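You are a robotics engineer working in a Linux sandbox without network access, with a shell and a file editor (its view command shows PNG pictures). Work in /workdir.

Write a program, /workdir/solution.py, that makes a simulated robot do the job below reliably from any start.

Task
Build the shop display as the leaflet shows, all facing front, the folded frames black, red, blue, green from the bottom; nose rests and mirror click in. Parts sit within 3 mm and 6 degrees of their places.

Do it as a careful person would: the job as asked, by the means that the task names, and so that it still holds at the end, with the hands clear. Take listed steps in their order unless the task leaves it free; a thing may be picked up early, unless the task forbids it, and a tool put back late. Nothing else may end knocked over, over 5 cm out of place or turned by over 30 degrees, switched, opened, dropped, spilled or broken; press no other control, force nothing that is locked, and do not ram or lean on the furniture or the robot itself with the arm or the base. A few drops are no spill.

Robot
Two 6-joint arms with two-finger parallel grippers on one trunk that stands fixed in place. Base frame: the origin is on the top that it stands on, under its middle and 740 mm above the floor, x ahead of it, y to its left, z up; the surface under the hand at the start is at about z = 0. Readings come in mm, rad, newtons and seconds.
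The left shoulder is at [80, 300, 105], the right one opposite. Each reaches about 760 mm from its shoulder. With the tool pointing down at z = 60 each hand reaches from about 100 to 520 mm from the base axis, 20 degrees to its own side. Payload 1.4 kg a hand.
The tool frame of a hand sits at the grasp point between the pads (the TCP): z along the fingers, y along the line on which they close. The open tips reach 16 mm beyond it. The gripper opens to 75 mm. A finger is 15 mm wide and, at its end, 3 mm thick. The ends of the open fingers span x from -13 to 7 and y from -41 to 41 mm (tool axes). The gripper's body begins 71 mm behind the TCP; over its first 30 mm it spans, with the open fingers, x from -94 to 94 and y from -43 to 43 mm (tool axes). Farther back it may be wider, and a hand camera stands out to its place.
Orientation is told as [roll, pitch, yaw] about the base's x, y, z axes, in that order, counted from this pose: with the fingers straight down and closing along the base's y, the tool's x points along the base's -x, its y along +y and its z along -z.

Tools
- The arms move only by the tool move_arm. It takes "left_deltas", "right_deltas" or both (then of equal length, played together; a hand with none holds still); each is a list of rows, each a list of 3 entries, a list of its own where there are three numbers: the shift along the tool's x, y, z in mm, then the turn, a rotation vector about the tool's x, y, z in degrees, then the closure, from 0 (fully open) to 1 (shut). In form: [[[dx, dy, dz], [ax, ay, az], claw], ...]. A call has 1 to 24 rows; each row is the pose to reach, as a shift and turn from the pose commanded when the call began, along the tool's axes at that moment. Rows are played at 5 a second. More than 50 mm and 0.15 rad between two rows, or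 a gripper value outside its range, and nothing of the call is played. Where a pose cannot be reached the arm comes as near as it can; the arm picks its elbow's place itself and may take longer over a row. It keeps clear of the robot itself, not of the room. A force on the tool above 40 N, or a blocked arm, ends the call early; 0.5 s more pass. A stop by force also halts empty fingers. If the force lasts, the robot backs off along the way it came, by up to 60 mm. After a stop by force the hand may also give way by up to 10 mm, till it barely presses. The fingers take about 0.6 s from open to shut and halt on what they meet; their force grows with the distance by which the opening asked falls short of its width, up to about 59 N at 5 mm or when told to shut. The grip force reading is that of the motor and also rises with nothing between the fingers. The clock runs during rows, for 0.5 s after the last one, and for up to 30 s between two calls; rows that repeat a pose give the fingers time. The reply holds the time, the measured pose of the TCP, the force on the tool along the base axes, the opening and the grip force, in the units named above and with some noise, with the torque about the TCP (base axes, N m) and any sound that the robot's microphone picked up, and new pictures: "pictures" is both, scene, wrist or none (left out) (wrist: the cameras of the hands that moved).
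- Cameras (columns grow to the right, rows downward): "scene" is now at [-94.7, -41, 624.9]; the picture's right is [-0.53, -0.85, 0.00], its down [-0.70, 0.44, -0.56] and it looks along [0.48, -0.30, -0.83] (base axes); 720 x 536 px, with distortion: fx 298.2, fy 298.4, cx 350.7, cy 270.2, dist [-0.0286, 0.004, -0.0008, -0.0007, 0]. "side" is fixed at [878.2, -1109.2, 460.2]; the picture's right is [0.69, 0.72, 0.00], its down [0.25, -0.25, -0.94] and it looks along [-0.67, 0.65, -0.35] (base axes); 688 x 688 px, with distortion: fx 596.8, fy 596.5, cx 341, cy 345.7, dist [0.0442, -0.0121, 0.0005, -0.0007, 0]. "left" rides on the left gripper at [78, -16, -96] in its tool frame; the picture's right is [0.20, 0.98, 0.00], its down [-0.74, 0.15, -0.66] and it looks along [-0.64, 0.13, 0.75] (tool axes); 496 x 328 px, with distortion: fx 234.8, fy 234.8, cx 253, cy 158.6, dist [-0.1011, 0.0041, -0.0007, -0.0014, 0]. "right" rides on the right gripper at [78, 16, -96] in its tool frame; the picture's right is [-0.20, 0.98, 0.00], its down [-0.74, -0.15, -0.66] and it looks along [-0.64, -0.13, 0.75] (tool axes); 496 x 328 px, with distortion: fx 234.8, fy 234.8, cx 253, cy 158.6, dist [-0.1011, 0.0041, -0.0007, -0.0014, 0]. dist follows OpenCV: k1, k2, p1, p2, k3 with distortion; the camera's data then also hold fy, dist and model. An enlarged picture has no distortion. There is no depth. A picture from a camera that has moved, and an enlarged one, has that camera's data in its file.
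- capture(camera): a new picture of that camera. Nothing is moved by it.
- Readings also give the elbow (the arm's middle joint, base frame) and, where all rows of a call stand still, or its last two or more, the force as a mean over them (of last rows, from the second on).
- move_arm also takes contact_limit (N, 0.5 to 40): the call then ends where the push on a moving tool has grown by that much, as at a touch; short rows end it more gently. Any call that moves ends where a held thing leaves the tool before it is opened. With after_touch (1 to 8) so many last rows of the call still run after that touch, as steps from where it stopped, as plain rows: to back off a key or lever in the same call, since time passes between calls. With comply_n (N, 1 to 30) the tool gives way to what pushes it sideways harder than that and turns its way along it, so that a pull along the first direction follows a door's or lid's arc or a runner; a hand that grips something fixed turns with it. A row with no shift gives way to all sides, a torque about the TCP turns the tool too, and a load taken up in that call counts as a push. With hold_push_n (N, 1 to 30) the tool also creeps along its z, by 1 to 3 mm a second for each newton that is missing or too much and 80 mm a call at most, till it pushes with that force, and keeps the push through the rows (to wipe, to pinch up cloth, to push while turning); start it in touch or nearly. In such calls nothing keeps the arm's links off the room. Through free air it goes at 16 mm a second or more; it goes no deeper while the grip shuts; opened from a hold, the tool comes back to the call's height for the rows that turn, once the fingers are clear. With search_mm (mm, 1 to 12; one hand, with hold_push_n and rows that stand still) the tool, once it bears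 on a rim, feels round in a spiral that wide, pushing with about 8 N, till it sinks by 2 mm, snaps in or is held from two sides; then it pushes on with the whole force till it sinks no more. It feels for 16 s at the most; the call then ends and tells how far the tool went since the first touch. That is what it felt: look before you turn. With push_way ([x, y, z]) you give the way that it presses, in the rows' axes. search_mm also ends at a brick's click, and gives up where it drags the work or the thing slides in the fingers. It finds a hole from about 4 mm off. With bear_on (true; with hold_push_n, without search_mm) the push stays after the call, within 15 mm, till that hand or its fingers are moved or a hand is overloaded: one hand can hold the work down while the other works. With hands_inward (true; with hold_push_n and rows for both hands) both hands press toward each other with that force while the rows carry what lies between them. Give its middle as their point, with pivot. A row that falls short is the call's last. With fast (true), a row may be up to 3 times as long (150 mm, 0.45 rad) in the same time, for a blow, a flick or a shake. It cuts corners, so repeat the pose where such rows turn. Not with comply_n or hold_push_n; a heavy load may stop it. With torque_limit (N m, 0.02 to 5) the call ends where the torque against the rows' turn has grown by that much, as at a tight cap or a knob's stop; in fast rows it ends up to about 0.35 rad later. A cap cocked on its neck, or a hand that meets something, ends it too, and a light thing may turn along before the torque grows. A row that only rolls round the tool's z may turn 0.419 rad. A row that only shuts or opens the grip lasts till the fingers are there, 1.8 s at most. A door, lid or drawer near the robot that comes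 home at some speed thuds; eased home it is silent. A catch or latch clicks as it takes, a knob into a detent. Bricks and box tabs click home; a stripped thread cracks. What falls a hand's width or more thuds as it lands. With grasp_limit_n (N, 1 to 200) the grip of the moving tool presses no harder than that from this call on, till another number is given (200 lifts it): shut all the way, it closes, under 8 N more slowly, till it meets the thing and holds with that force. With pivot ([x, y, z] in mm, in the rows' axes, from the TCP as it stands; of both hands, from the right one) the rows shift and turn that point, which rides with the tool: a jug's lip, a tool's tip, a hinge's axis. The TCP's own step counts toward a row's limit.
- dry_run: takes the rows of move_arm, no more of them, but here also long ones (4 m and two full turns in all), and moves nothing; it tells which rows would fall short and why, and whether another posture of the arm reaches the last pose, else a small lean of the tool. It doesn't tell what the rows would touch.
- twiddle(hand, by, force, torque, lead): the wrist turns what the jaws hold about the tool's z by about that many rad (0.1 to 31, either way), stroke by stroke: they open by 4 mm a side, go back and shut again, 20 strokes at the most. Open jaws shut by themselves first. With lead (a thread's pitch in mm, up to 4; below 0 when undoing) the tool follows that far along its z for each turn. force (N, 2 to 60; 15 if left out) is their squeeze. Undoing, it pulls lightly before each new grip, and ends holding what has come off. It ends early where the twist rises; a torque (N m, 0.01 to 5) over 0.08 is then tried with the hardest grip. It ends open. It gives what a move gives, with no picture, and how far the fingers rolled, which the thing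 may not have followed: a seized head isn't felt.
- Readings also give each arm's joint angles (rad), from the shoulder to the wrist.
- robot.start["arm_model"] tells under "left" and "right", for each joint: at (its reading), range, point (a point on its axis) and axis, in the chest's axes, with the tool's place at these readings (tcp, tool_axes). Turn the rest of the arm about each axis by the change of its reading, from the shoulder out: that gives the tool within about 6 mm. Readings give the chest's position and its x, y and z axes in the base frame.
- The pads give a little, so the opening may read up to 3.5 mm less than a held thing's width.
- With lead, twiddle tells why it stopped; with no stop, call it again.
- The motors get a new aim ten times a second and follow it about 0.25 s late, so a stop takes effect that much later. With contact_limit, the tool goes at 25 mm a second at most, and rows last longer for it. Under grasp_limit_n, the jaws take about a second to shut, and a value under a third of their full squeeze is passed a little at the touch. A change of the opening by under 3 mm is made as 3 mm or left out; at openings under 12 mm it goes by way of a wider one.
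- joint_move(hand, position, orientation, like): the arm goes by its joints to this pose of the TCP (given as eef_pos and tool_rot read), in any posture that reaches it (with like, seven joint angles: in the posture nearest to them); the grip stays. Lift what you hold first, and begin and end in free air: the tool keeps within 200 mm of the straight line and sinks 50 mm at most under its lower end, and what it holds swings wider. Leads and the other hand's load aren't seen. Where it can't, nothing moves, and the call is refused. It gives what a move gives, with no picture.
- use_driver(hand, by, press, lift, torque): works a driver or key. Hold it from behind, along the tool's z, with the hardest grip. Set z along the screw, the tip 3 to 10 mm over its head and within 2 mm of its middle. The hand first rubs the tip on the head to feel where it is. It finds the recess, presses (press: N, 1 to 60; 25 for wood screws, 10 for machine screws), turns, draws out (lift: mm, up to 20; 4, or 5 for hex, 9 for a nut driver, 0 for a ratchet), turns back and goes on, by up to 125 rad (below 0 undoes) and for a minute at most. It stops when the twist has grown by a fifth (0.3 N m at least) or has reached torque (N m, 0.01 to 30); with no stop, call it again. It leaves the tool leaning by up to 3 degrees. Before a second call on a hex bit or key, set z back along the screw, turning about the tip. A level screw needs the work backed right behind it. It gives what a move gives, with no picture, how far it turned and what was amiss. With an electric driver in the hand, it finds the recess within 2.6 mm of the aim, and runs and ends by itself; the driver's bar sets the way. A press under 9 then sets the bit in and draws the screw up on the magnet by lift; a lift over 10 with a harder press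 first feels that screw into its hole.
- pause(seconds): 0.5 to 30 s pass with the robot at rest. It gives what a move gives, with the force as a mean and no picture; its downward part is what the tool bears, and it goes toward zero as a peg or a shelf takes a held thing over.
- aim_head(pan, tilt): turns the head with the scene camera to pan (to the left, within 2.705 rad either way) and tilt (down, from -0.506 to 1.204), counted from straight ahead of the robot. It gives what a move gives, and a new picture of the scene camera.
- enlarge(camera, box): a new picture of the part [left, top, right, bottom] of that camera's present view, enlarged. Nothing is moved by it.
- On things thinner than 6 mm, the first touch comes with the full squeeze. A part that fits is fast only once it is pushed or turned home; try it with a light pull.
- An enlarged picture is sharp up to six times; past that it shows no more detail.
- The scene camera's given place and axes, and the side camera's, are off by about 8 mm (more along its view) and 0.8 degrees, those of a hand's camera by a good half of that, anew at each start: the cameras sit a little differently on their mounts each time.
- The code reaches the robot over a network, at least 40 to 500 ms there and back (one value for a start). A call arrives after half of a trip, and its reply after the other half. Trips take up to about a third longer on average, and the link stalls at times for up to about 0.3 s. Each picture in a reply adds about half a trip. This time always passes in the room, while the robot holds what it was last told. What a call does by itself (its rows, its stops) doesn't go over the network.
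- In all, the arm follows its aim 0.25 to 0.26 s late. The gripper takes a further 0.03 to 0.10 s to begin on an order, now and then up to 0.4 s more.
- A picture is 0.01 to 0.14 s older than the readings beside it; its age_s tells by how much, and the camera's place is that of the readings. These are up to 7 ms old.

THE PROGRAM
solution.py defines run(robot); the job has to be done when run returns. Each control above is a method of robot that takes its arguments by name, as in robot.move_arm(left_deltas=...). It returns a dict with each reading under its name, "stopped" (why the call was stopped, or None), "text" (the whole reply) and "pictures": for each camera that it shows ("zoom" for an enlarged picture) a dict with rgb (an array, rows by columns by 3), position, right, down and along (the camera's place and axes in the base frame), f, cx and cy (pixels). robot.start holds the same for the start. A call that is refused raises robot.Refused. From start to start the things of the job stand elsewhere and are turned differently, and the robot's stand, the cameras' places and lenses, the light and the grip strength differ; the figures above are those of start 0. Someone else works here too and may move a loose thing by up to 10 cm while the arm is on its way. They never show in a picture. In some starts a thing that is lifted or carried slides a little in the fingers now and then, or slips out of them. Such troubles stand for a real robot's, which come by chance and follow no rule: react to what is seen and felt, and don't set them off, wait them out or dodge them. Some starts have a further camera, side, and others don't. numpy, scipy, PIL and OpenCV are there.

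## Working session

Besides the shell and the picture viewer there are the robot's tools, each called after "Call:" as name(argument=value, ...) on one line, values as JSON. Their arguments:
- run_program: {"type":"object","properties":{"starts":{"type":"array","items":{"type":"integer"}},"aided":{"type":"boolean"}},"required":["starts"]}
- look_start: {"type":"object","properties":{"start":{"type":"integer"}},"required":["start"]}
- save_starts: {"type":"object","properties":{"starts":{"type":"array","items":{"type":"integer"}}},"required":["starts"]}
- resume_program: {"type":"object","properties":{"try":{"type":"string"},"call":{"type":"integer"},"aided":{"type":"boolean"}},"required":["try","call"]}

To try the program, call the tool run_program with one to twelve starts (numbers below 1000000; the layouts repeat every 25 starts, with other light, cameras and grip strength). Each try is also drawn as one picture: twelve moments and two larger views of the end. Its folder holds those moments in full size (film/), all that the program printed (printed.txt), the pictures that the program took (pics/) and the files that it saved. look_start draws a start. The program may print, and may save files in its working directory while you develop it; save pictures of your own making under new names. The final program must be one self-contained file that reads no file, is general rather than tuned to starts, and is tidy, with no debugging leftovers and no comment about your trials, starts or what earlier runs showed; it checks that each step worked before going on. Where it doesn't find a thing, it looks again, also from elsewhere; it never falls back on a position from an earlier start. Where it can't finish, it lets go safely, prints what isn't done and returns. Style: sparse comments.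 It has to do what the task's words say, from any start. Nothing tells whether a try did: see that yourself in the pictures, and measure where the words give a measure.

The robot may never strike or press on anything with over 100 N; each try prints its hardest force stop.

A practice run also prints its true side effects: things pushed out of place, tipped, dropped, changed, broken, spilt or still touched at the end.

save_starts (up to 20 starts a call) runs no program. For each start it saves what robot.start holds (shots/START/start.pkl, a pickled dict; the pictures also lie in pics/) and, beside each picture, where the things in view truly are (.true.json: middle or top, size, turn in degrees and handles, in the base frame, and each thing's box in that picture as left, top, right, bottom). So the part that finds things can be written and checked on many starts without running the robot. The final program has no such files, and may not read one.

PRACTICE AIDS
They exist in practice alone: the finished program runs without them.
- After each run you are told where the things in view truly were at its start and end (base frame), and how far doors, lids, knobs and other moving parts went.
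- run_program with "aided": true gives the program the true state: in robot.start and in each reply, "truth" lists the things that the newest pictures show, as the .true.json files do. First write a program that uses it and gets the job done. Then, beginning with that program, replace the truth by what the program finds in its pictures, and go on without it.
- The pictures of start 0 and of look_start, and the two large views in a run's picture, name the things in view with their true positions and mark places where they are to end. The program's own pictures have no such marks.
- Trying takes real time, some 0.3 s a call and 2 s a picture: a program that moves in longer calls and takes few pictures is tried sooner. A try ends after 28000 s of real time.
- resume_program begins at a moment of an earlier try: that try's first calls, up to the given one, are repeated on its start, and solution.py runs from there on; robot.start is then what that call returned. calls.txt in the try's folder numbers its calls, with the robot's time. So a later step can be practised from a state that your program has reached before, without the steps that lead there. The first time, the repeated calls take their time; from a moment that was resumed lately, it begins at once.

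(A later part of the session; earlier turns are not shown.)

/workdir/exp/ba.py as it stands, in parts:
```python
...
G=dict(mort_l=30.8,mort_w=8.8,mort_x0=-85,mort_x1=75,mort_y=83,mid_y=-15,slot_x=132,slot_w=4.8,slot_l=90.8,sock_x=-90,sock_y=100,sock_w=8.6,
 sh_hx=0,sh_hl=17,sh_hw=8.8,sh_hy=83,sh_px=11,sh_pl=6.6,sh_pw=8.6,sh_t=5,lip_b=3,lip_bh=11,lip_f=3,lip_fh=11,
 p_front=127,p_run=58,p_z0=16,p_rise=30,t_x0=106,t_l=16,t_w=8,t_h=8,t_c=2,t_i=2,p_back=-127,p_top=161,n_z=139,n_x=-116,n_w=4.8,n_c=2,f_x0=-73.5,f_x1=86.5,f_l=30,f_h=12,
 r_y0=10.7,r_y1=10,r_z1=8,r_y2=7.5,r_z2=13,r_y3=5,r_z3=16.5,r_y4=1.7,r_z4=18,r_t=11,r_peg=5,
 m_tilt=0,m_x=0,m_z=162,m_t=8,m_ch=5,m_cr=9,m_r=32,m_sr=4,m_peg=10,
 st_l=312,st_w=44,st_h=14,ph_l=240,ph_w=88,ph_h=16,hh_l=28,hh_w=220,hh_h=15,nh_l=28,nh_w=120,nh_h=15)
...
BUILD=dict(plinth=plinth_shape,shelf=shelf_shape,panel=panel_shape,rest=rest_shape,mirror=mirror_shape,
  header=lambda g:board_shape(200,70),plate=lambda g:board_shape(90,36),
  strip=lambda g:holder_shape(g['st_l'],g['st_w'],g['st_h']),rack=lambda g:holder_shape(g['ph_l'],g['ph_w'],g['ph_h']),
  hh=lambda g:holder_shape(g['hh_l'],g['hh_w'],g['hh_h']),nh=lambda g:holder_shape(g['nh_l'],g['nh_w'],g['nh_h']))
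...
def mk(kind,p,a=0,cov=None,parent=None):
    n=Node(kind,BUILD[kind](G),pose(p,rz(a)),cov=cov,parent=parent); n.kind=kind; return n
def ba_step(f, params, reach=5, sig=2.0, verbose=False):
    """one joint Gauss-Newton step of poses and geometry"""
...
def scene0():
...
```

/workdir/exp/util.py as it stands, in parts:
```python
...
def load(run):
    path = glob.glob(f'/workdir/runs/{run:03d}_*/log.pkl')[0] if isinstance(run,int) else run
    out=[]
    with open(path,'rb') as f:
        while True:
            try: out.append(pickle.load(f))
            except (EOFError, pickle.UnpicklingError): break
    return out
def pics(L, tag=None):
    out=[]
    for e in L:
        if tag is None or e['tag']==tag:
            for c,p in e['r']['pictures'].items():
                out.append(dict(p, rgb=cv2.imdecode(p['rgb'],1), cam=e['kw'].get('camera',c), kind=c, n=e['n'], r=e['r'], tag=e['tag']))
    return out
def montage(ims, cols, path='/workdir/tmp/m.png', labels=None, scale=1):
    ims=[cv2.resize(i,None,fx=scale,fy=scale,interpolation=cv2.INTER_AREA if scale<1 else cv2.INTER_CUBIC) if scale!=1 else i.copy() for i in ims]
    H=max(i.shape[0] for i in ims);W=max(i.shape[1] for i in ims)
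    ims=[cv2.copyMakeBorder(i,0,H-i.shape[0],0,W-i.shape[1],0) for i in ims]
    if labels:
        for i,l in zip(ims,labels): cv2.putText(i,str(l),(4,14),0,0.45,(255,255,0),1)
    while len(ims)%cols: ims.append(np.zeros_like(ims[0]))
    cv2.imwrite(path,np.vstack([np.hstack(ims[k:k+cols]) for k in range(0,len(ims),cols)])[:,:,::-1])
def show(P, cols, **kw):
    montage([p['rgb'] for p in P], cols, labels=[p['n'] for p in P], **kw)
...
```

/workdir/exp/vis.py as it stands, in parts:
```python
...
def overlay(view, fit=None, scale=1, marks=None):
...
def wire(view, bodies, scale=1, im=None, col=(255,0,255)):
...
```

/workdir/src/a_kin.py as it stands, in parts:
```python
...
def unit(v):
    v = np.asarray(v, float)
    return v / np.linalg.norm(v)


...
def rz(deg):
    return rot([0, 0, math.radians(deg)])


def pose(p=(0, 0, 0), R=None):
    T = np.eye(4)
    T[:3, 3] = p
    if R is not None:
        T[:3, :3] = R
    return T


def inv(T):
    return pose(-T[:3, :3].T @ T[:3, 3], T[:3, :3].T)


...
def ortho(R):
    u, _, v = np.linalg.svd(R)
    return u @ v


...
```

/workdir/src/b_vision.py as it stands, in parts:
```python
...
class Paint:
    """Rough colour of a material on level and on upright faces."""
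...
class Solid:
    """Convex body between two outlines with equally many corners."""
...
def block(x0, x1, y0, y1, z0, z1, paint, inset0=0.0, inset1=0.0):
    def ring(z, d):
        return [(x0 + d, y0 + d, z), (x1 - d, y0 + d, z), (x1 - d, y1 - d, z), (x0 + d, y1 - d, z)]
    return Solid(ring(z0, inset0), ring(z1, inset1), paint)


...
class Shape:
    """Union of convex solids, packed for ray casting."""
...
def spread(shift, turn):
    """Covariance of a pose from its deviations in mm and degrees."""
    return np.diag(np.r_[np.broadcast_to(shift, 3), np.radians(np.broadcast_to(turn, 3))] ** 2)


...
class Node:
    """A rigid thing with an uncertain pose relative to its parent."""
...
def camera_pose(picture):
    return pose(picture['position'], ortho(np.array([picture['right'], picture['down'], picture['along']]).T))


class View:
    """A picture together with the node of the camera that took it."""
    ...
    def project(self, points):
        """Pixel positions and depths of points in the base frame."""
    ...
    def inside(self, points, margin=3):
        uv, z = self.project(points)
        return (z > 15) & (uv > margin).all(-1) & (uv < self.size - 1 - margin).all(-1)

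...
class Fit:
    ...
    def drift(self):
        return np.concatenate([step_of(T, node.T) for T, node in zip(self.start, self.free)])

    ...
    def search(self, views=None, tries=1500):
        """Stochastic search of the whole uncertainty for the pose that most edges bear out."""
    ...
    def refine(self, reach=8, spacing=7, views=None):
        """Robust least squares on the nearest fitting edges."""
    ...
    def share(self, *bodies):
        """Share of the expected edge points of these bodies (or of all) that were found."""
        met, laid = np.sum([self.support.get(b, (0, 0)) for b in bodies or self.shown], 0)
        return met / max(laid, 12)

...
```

View /workdir/tmp/m.png

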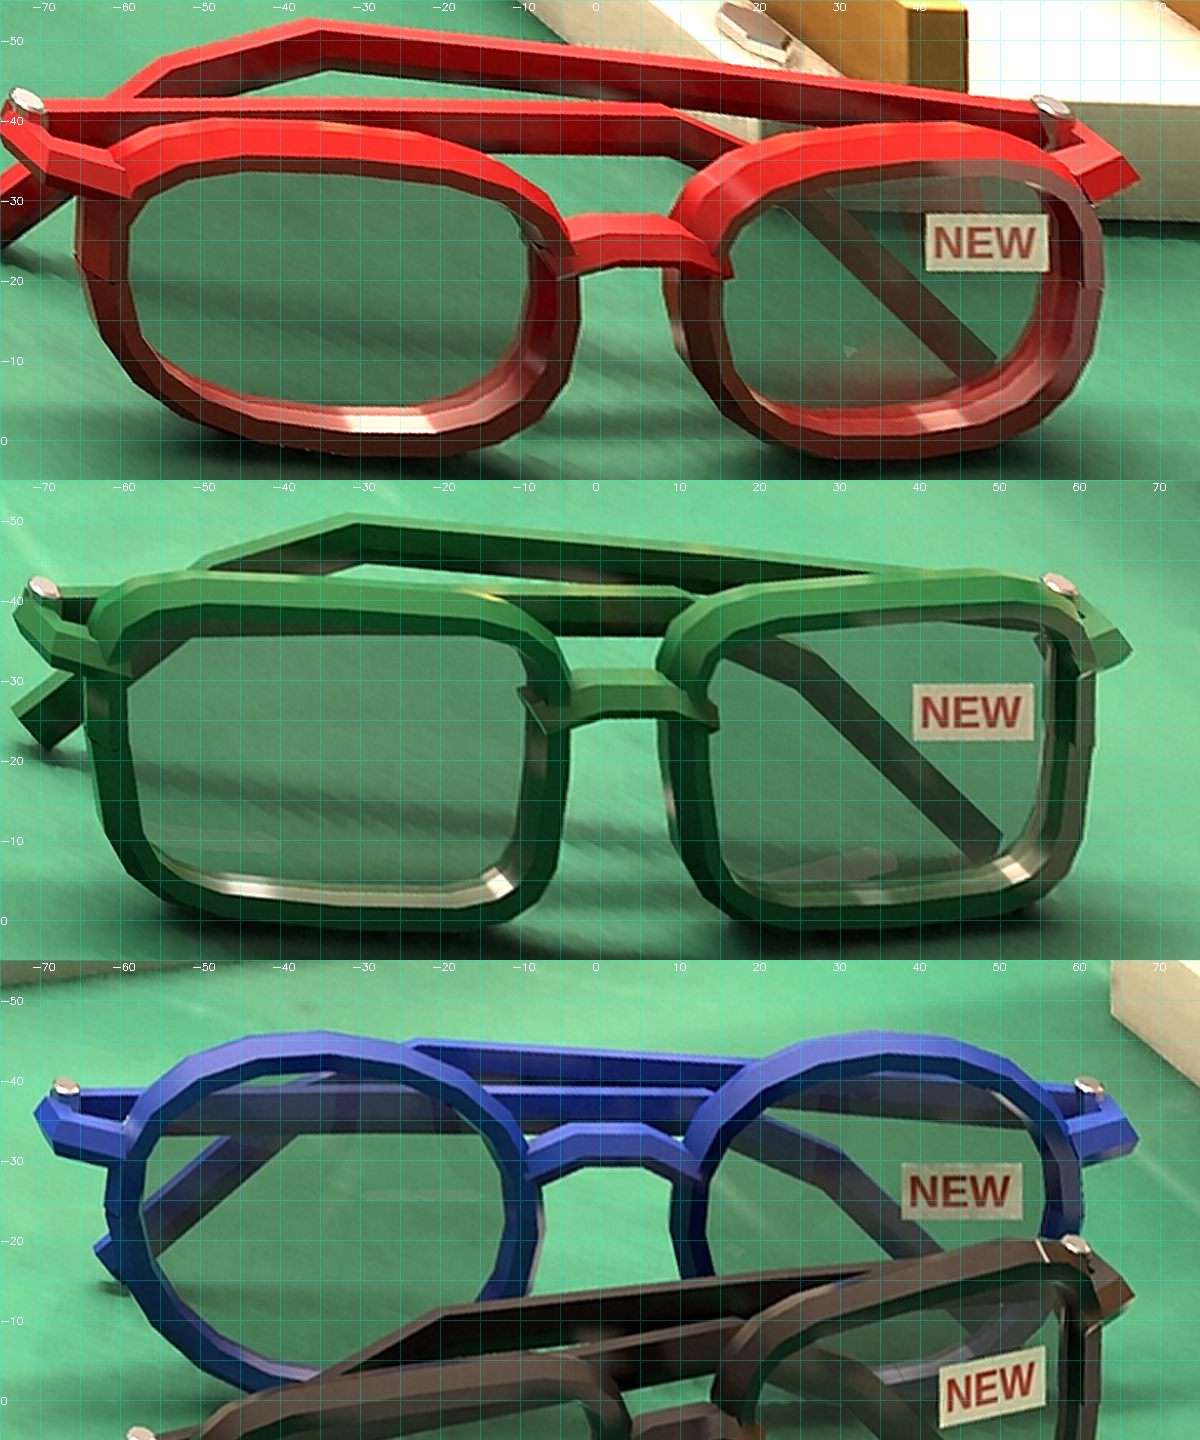

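View /workdir/tmp/m2.png

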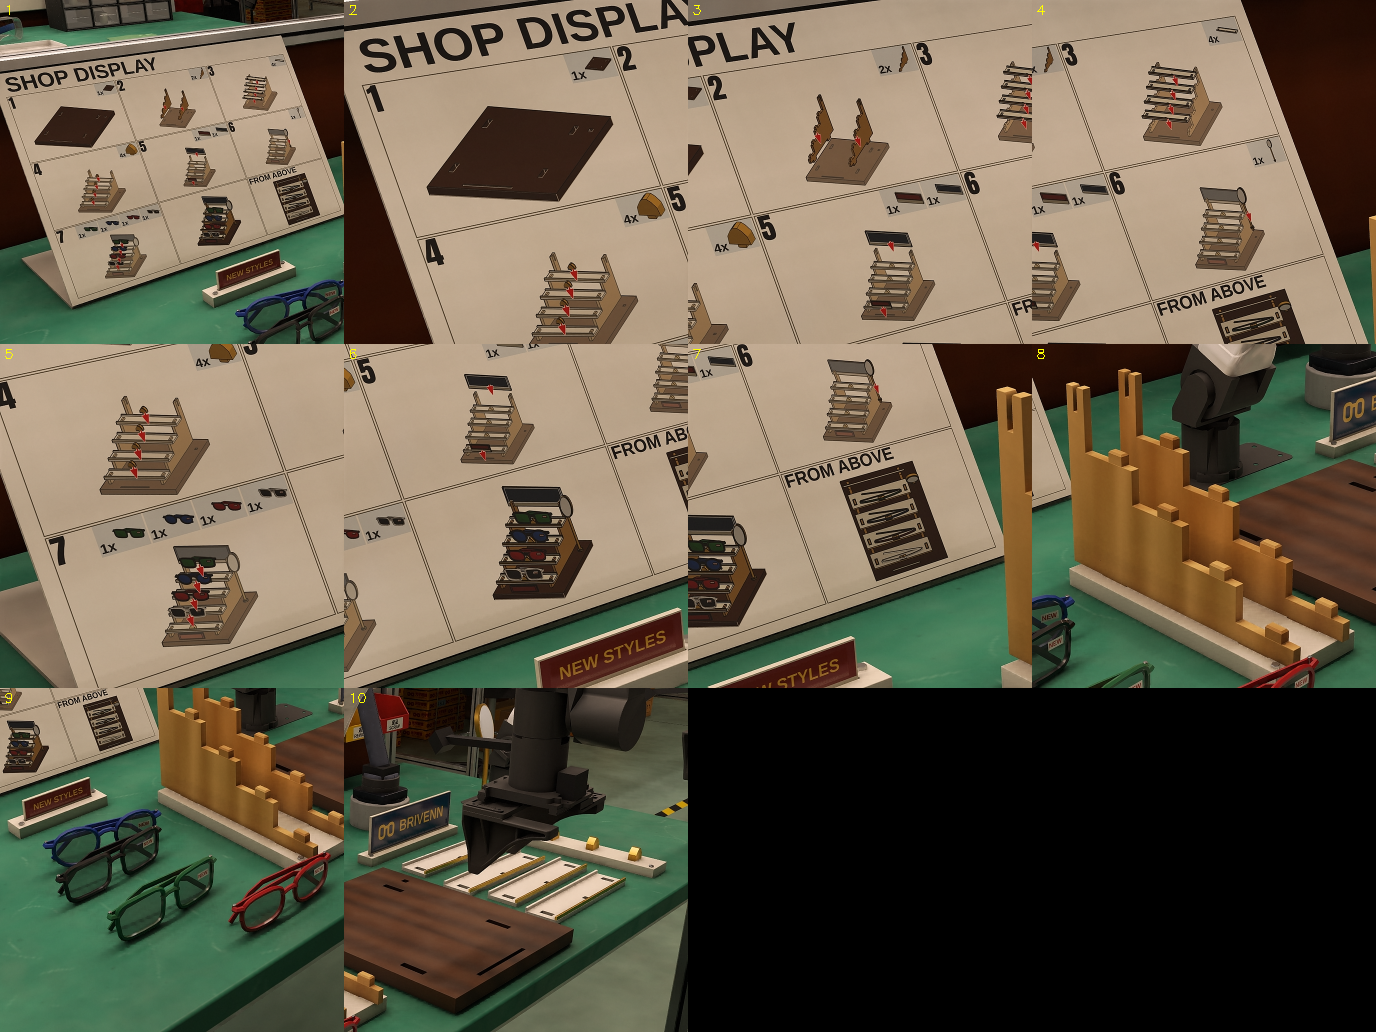

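```bash
cd /workdir/exp; cat > g3.py <<'E'
from util import *
im=cv2.imread('/workdir/runs/002_start0/pics/007_zoom.png')
src=np.float32([[303,272],[452,233],[520,428],[376,473]])
dst=np.float32([[0,0],[240,0],[240,290],[0,290]])*3.4+30
a=cv2.warpPerspective(im,cv2.getPerspectiveTransform(src,dst),(880,1050),flags=cv2.INTER_CUBIC)
b=cv2.imread('/workdir/runs/002_start0/pics/006_zoom.png')[270:520,290:510]
b=cv2.resize(b,None,fx=4.2,fy=4.2,interpolation=cv2.INTER_CUBIC)
montage([np.clip(x[:,:,::-1]*1.5,0,255).astype('u1') for x in (a,b)],2)
E
python3 g3.py
```

```text
(no output)
```

View /workdir/tmp/m.png

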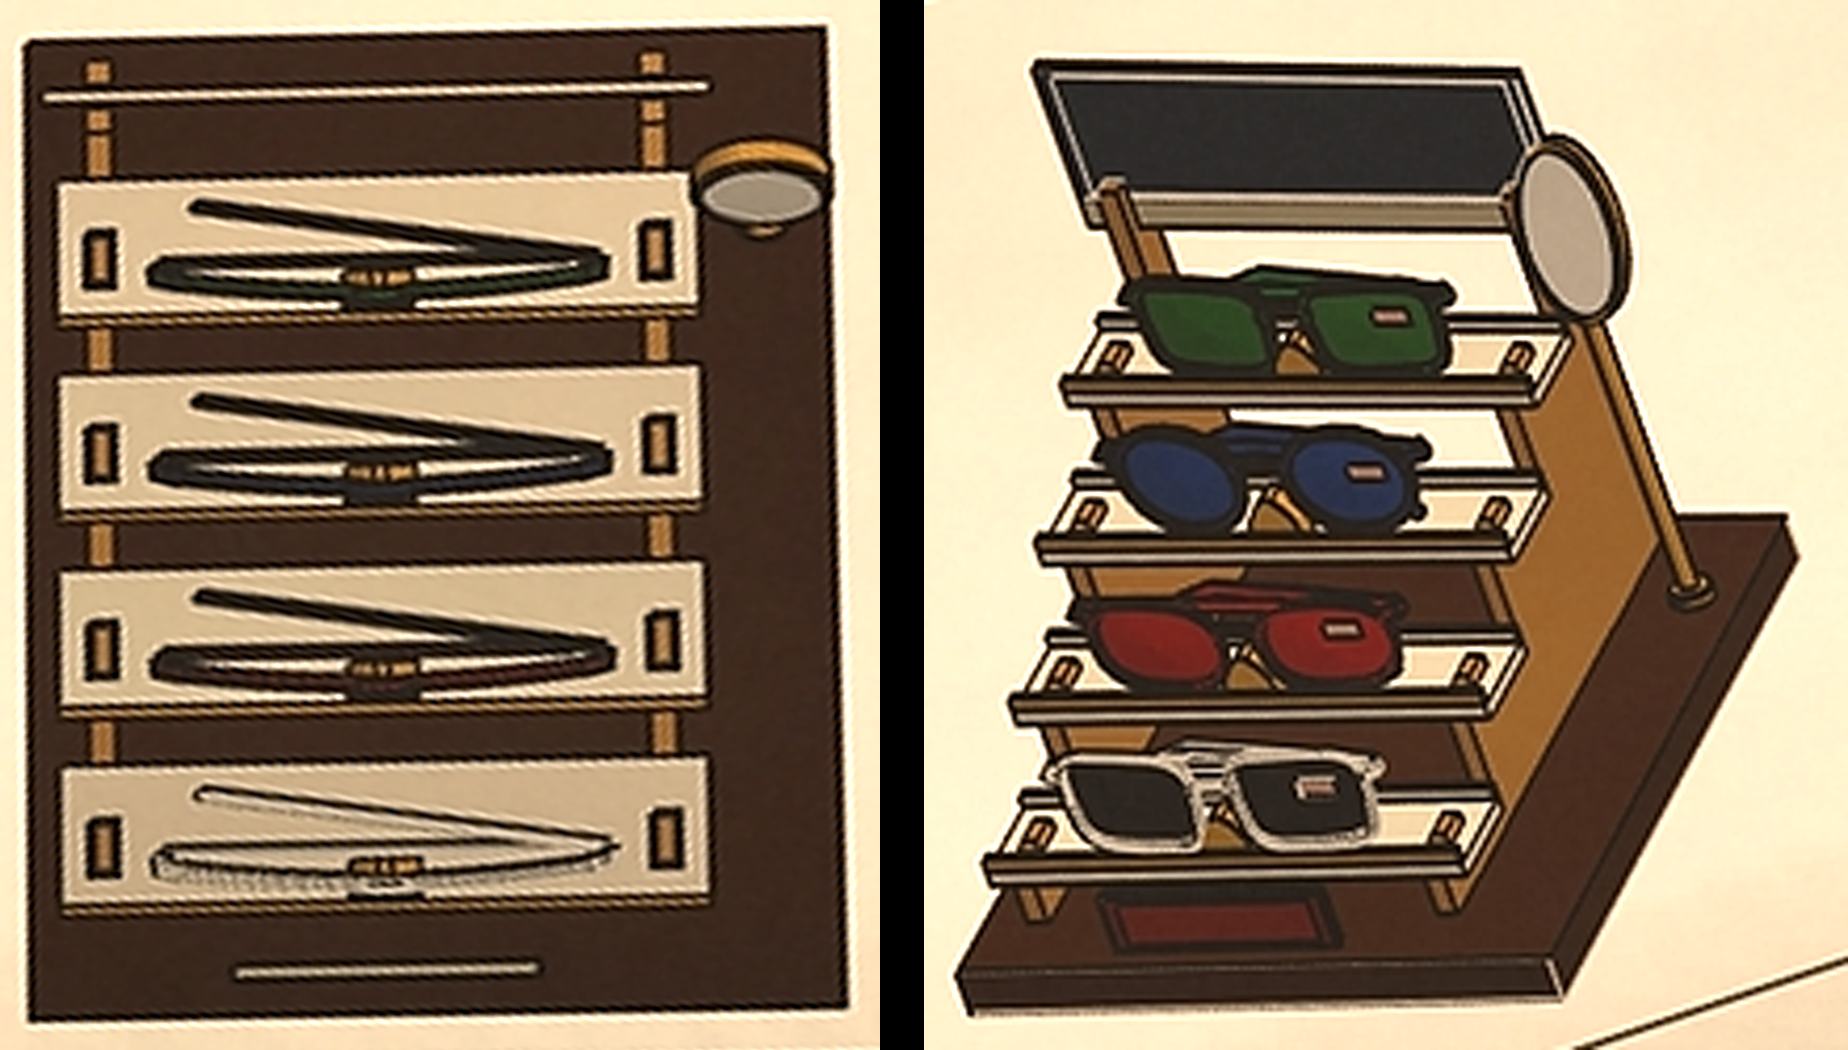

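```bash
cd /workdir/exp; cat > g4.py <<'E'
from ba import *
L=load(6); P=pics(L,'mirror'); show(P,3,scale=1.2)
E
python3 g4.py
```

```text
(no output)
```

View /workdir/tmp/m.png

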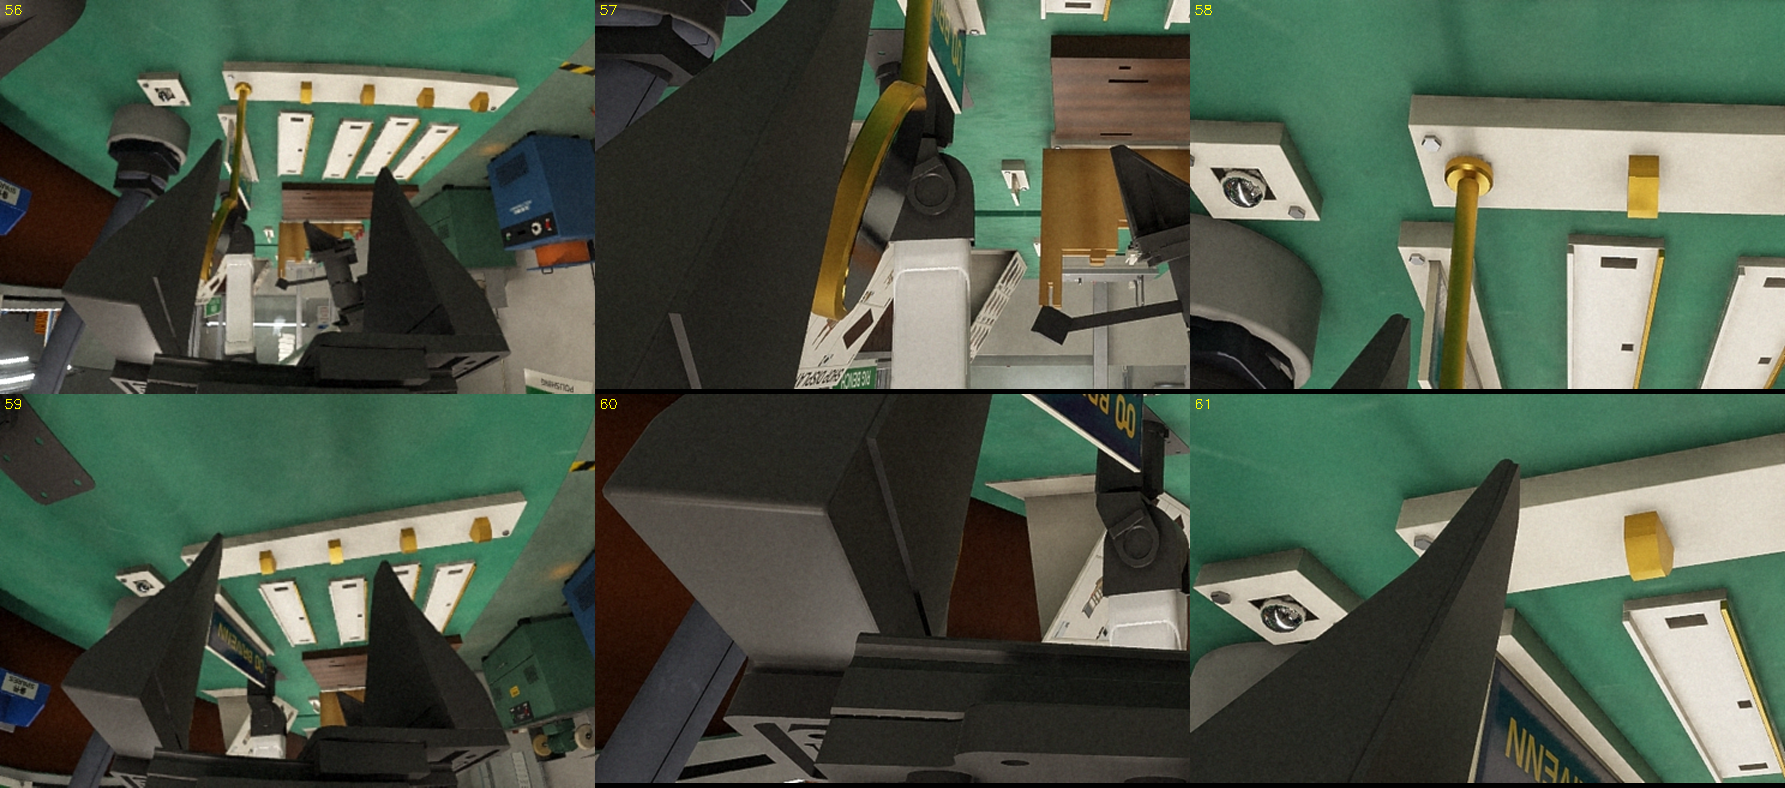

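```bash
cd /workdir/exp; cat > g5.py <<'E'
from ba import *
def mirror_shape(g):
    n = np.array([math.cos(g['m_tilt'] / 57.3), 0, math.sin(g['m_tilt'] / 57.3)])
    c = np.array([g['m_x'], 0, g['m_z']])
    t = g['m_t'] / 2
    r=np.array([g['m_a'],g['m_b']])
    return Shape([rod([0, 0, 0], [0, 0, g['m_ch']], g['m_cr'], BRASS, 20), rod([0, 0, 0], [0, 0, 130], g['m_sr'], BRASS, 16),
                  rod(c - t * n, c + t * n, r, BRASS, 28, (0,0,1)), rod(c, c + (t + 0.1) * n, r - 2, GLASS,28,(0,0,1))])
BUILD['mirror']=mirror_shape
G.update(m_tilt=15,m_x=-6,m_z=160,m_a=21,m_b=33,m_t=6)
S=scene0(); B=list(S.values())
L=load(4); P={p['n']:p for p in pics(L)}
print([(p['n'],p['cam']) for p in pics(L,'head')])
c=Node('side',None,camera_pose(P[72]),cov=spread(8,.8)); v=[View(P[n],c) for n in (72,74,75,76,73)]
N=[b for b in B if b.name!='mirror']
f=Fit(v,B,N,[c]); f.search(); f.refine(); f.refine(4)
V=[View(P[n],c) for n in (10,12,4)]
H=[p for p in pics(L,'head') if p['kind']=='zoom']
h=Node('head',None,camera_pose(H[0]),cov=spread(8,.8)); hv=[View(p,h) for p in H]
f=Fit(hv,B,N,[h]); f.search(); f.refine(); f.refine(4); print(f.share())
V+=[v for v in hv if v.inside(np.array([135,95,170.]))]
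P6={p['n']:p for p in pics(load(6))}
w=Node('w',None,camera_pose(P6[56]),cov=spread(10,3)); wv=[View(P6[n],w) for n in (56,58,57)]
f=Fit(wv,B,N,[w]); f.search(wv[:1]); f.search(wv[:1]); f.refine(8,7,wv[:1]); f.refine(); f.refine(4); print(f.share())
V+=wv[1:]
S['mirror'].cov=spread([1,.5,.01],.01); S['mirror'].T=pose([140,95,13.3])
f=Fit(V,B,[S['mirror']],[S['mirror']])
for r in (25,20,15,12,8,8,5,5,4): ba_step(f,'m_tilt m_x m_z m_a m_b m_t m_ch m_cr m_sr'.split(),r,sig=3,verbose=True)
print(S['mirror'].T[:3,3])
ims=[]
for v in V:
    im=overlay(v,f); u=v.project(np.array([135,95,140.]))[0].astype(int)
    x0=int(np.clip(u[0]-150,0,im.shape[1]-300)); y0=int(np.clip(u[1]-160,0,im.shape[0]-320))
    ims.append(im[y0:y0+320,x0:x0+300])
montage(ims,4,scale=1.5)
E
python3 g5.py
```

```text
[(48, 'scene'), (49, 'scene'), (50, 'scene'), (51, 'scene'), (52, 'scene'), (53, 'scene'), (54, 'scene'), (55, 'scene'), (56, 'scene'), (57, 'scene'), (58, 'scene'), (59, 'scene')]
0.8447515095215977
0.7759674134419552
m_tilt=13.32(0.67) m_x=-9.00(0.24) m_z=158.71(0.44) m_a=20.91(0.18) m_b=33.04(1.11) m_t=7.06(0.33) m_ch=5.88(0.36) m_cr=8.62(0.08) m_sr=3.82(0.04) rms 0.3036383305884121
m_tilt=13.53(0.54) m_x=-9.42(0.19) m_z=159.27(0.34) m_a=21.01(0.14) m_b=34.32(0.73) m_t=7.20(0.30) m_ch=5.85(0.37) m_cr=8.64(0.08) m_sr=3.81(0.04) rms 0.28985040230435477
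m_tilt=13.78(0.52) m_x=-9.36(0.19) m_z=159.20(0.34) m_a=20.95(0.14) m_b=34.73(0.71) m_t=7.28(0.32) m_ch=5.85(0.37) m_cr=8.64(0.08) m_sr=3.81(0.04) rms 0.2857330826848316
m_tilt=13.84(0.49) m_x=-9.36(0.19) m_z=159.18(0.34) m_a=20.94(0.13) m_b=34.76(0.66) m_t=7.32(0.30) m_ch=5.84(0.37) m_cr=8.64(0.08) m_sr=3.81(0.04) rms 0.2837343655694224
m_tilt=13.84(0.47) m_x=-9.35(0.19) m_z=159.18(0.34) m_a=20.94(0.13) m_b=34.81(0.62) m_t=7.31(0.30) m_ch=5.83(0.37) m_cr=8.64(0.08) m_sr=3.81(0.04) rms 0.2812249399752544
m_tilt=13.86(0.47) m_x=-9.35(0.19) m_z=159.17(0.34) m_a=20.93(0.13) m_b=34.81(0.63) m_t=7.33(0.30) m_ch=5.83(0.37) m_cr=8.64(0.08) m_sr=3.81(0.04) rms 0.28175576284631376
m_tilt=13.87(0.45) m_x=-9.35(0.18) m_z=159.18(0.33) m_a=20.93(0.12) m_b=34.83(0.58) m_t=7.34(0.29) m_ch=5.82(0.37) m_cr=8.64(0.08) m_sr=3.81(0.04) rms 0.27942382839329644
m_tilt=13.87(0.45) m_x=-9.35(0.18) m_z=159.18(0.33) m_a=20.93(0.12) m_b=34.83(0.59) m_t=7.34(0.29) m_ch=5.82(0.37) m_cr=8.64(0.08) m_sr=3.81(0.04) rms 0.2795581223251862
m_tilt=13.88(0.44) m_x=-9.35(0.18) m_z=159.17(0.33) m_a=20.93(0.12) m_b=34.85(0.57) m_t=7.35(0.29) m_ch=5.81(0.37) m_cr=8.65(0.08) m_sr=3.81(0.04) rms 0.2780041690167808
[139.92  95.08  13.3 ]
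```

View /workdir/tmp/m.png

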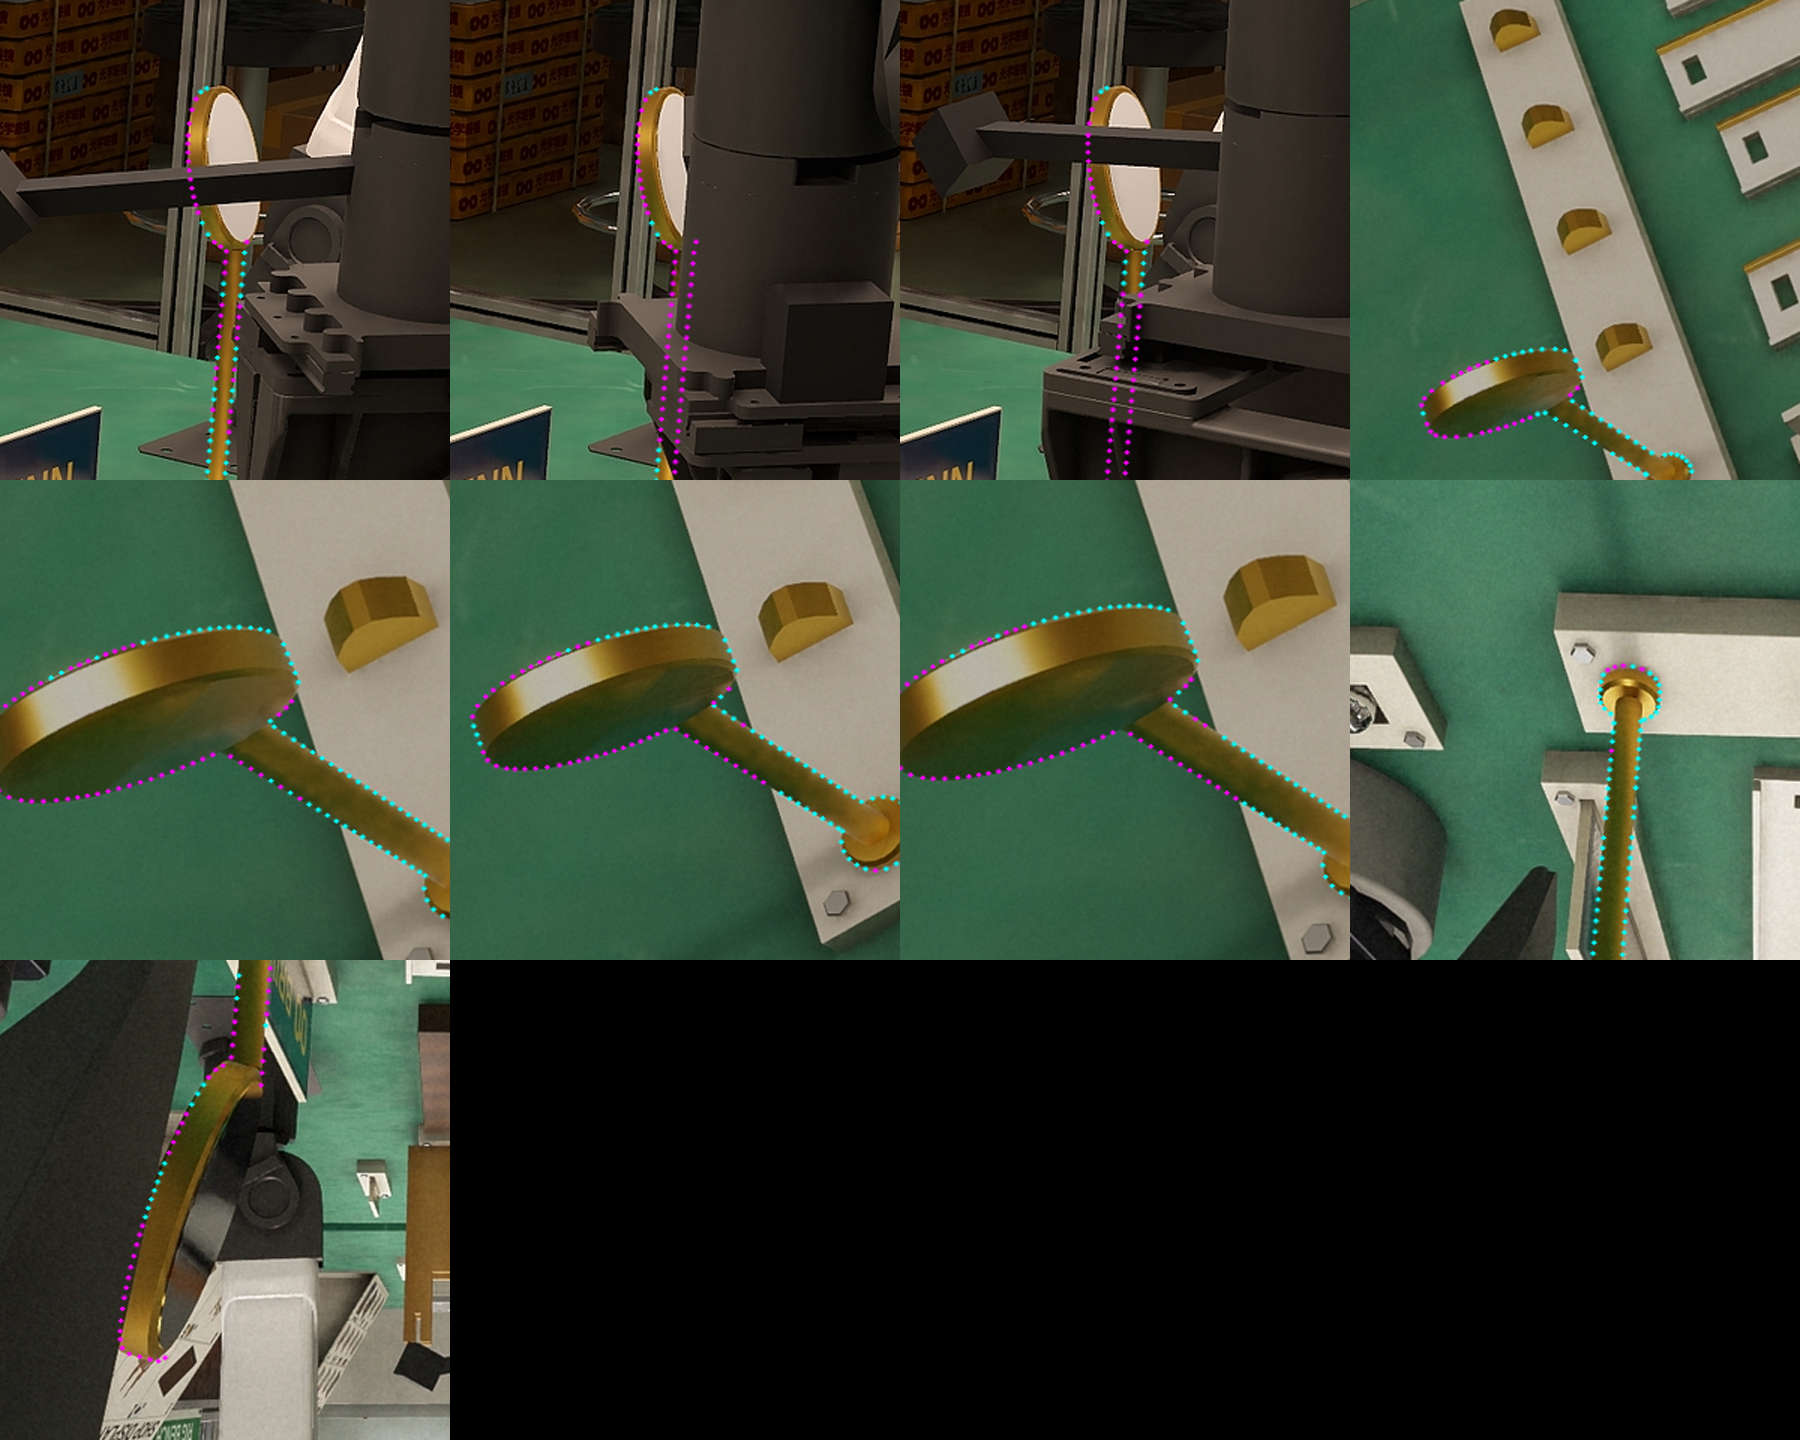

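```bash
cd /workdir/exp; cat > fr.py <<'E'
from ba import *
def tube(points, radius, paint, up=(1,0,0), closed=False):
    P=np.array(points,float)
    ahead,behind=(np.roll(P,-1,0),np.roll(P,1,0)) if closed else (np.vstack([P[1:],P[-1]]),np.vstack([P[0],P[:-1]]))
    a=np.arange(6)*math.pi/3
    rings=[]
    for p,t in zip(P,ahead-behind):
        u=unit(np.cross(t,up)); v=unit(np.cross(u,t))
        rings.append(p+np.outer(np.sin(a)*radius[0]/0.866,u)+np.outer(np.cos(a)*radius[1],v))
    return [Solid(a,b,paint) for a,b in zip(rings,rings[1:]+rings[:closed])]
PAINT=dict(black=Paint((55,48,45),(25,22,20),False),red=Paint((185,35,28),(100,20,15),False),blue=Paint((50,62,150),(20,25,85),False),green=Paint((45,112,55),(18,55,28),False))
STYLE=dict(black='s',green='s',red='o',blue='r')
def frame_shape(g,colour):
    s=STYLE[colour]; paint=PAINT[colour]
    a,b,n,yc=g[s+'a'],g[s+'b'],g[s+'n'],g[s+'y']
    zc=b+g['rr']
    t=(np.arange(16)+0.5)*math.pi/8
    c,sn=np.cos(t),np.sin(t)
    y=yc+a*np.sign(c)*np.abs(c)**(2/n); z=zc+b*np.sign(sn)*np.abs(sn)**(2/n)
    X=lambda y,z:-g['wrap']*(np.abs(y)/60)**2+g['lean']*(z-20)/20
    S=[]
    ez=g[s+'e']
    for k in (1,-1):
        S+=tube(np.c_[X(y,z),k*y,z],(g['rr'],g['rd']),paint,closed=True)
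        S+=tube([(X(yc+a,ez),k*(yc+a-2),ez),(g['ex'],k*g['ey'],ez),(g['hx'],k*g['hy'],ez)],(2,2.2),paint,(0,0,1))
        ang=math.radians(g['ta' if k>0 else 'tb'])
        d=np.array([-math.sin(ang),-k*math.cos(ang),0]); h=np.array([g['hx'],k*g['hy'],ez])
        S+=tube([h,h+g['t1']*d,h+g['t2']*d-[0,0,g['t2z']],(h+g['t3']*d)*[1,1,0]+[0,0,g['t3z']]],(g['th'],g['tw']),paint)
    bz=g[s+'z']; by=yc-a
    S+=tube([(0,-by-1,bz-2),(g['bx'],-3,bz),(g['bx'],3,bz),(0,by+1,bz-2)],(g['rr'],g['rd']),paint)
    return Shape(S)
G.update(sa=26,sb=19,sn=5,sy=34,se=34,sz=28,oa=26,ob=18,on=2.7,oy=34,oe=32,oz=26,ra=23.5,rb=21.5,rn=2,ry=34.5,re=33,rz=32,
  rr=2,rd=2.5,wrap=6,lean=0,ex=-7,ey=66,hx=-10,hy=64,ta=10,tb=2,t1=90,t2=108,t2z=9,t3=128,t3z=2,th=2.3,tw=1.3,bx=0.5)
if os.path.exists('F.json'): G.update(json.load(open('F.json')))
for c in PAINT: BUILD[c]=lambda g,c=c:frame_shape(g,c)
E
cat > g6.py <<'E'
from fr import *
L=load(6); P={p['n']:p for p in pics(L)}
c=Node('side',None,pickle.load(open('side6.pkl','rb')))
S=scene0(); del S['panel0']
F={n:mk(n,np.array(p)+rz(a)@[4,0,0],a,cov=spread([2,.5,.01],[.01,.01,.5])) for n,p,a in (('red',[434,-629,0],2),('green',[362,-717,0],4),('blue',[227,-694,0],-11),('black',[275,-717,0],5))}
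B=list(F.values())+list(S.values())
V=[View(P[n],c) for n in (3,4,5,6)]
free=list(F.values())
f=Fit(V,B,free,free[:]); f.refine(20); f.refine(10); print([f.share(b) for b in free])
W=[]
for ns in ((66,67,68),(69,70),(71,72,73),(74,75,76),(77,78),(80,81),(82,83)):
    w=Node('w',None,camera_pose(P[ns[0]]),cov=spread(12,3)); wv=[View(P[n],w) for n in ns]
    hand=Node('hand',Shape([block(-80,8,37,45,-50,16,UNKNOWN),block(-80,8,-45,-37,-50,16,UNKNOWN),block(-100,12,-70,70,-80,-45,UNKNOWN)]),inv(pose([81.8,17,-95.4],ortho(np.array([[-.2,.98,0],[-.74,-.15,-.66],[-.64,-.13,.75]]).T))),w)
    best=None
    g=Fit(wv,B+[hand],free+[S['nh'],S['plate'],S['rack']],[w]); g.search(wv[:1],4000); g.refine(8,4,wv[:1]); g.refine(); print(ns,g.share(),g.drift()*[1,1,1,57,57,57])
    W.append((w,wv))
pickle.dump(([w.T for w,_ in W],{k:b.T for k,b in F.items()}),open('g6.pkl','wb'))
montage([wire(v,free) for v in V[:2]],2,path='/workdir/tmp/m2.png')
montage([wire(v,free) for w,wv in W for v in wv],5,scale=.75)
E
python3 g6.py
```

```text
[np.float64(0.19347319347319347), np.float64(0.1768661735036987), np.float64(0.1918997107039537), np.float64(0.1579699785561115)]
(66, 67, 68) 0.30969267139479906 [-9.85  8.16 -9.73  3.33  4.11  0.66]
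(69, 70) 0.27808988764044945 [ 0.05 -8.53 -0.52  0.11  1.43 -1.31]
(71, 72, 73) 0.30170889805539186 [-4.48  2.14  1.69  2.78  2.5   0.55]
(74, 75, 76) 0.2967660114140774 [-6.52  4.91  2.83  3.65  3.34  1.17]
(77, 78) 0.3459399332591769 [ 0.45  1.45 -0.9   3.24  0.29 -1.76]
(80, 81) 0.34974747474747475 [-0.41  2.67 -3.29  3.41  0.45 -1.87]
(82, 83) 0.49516648764769067 [-1.64 -5.74 -3.72 -0.7   1.59 -0.93]
```

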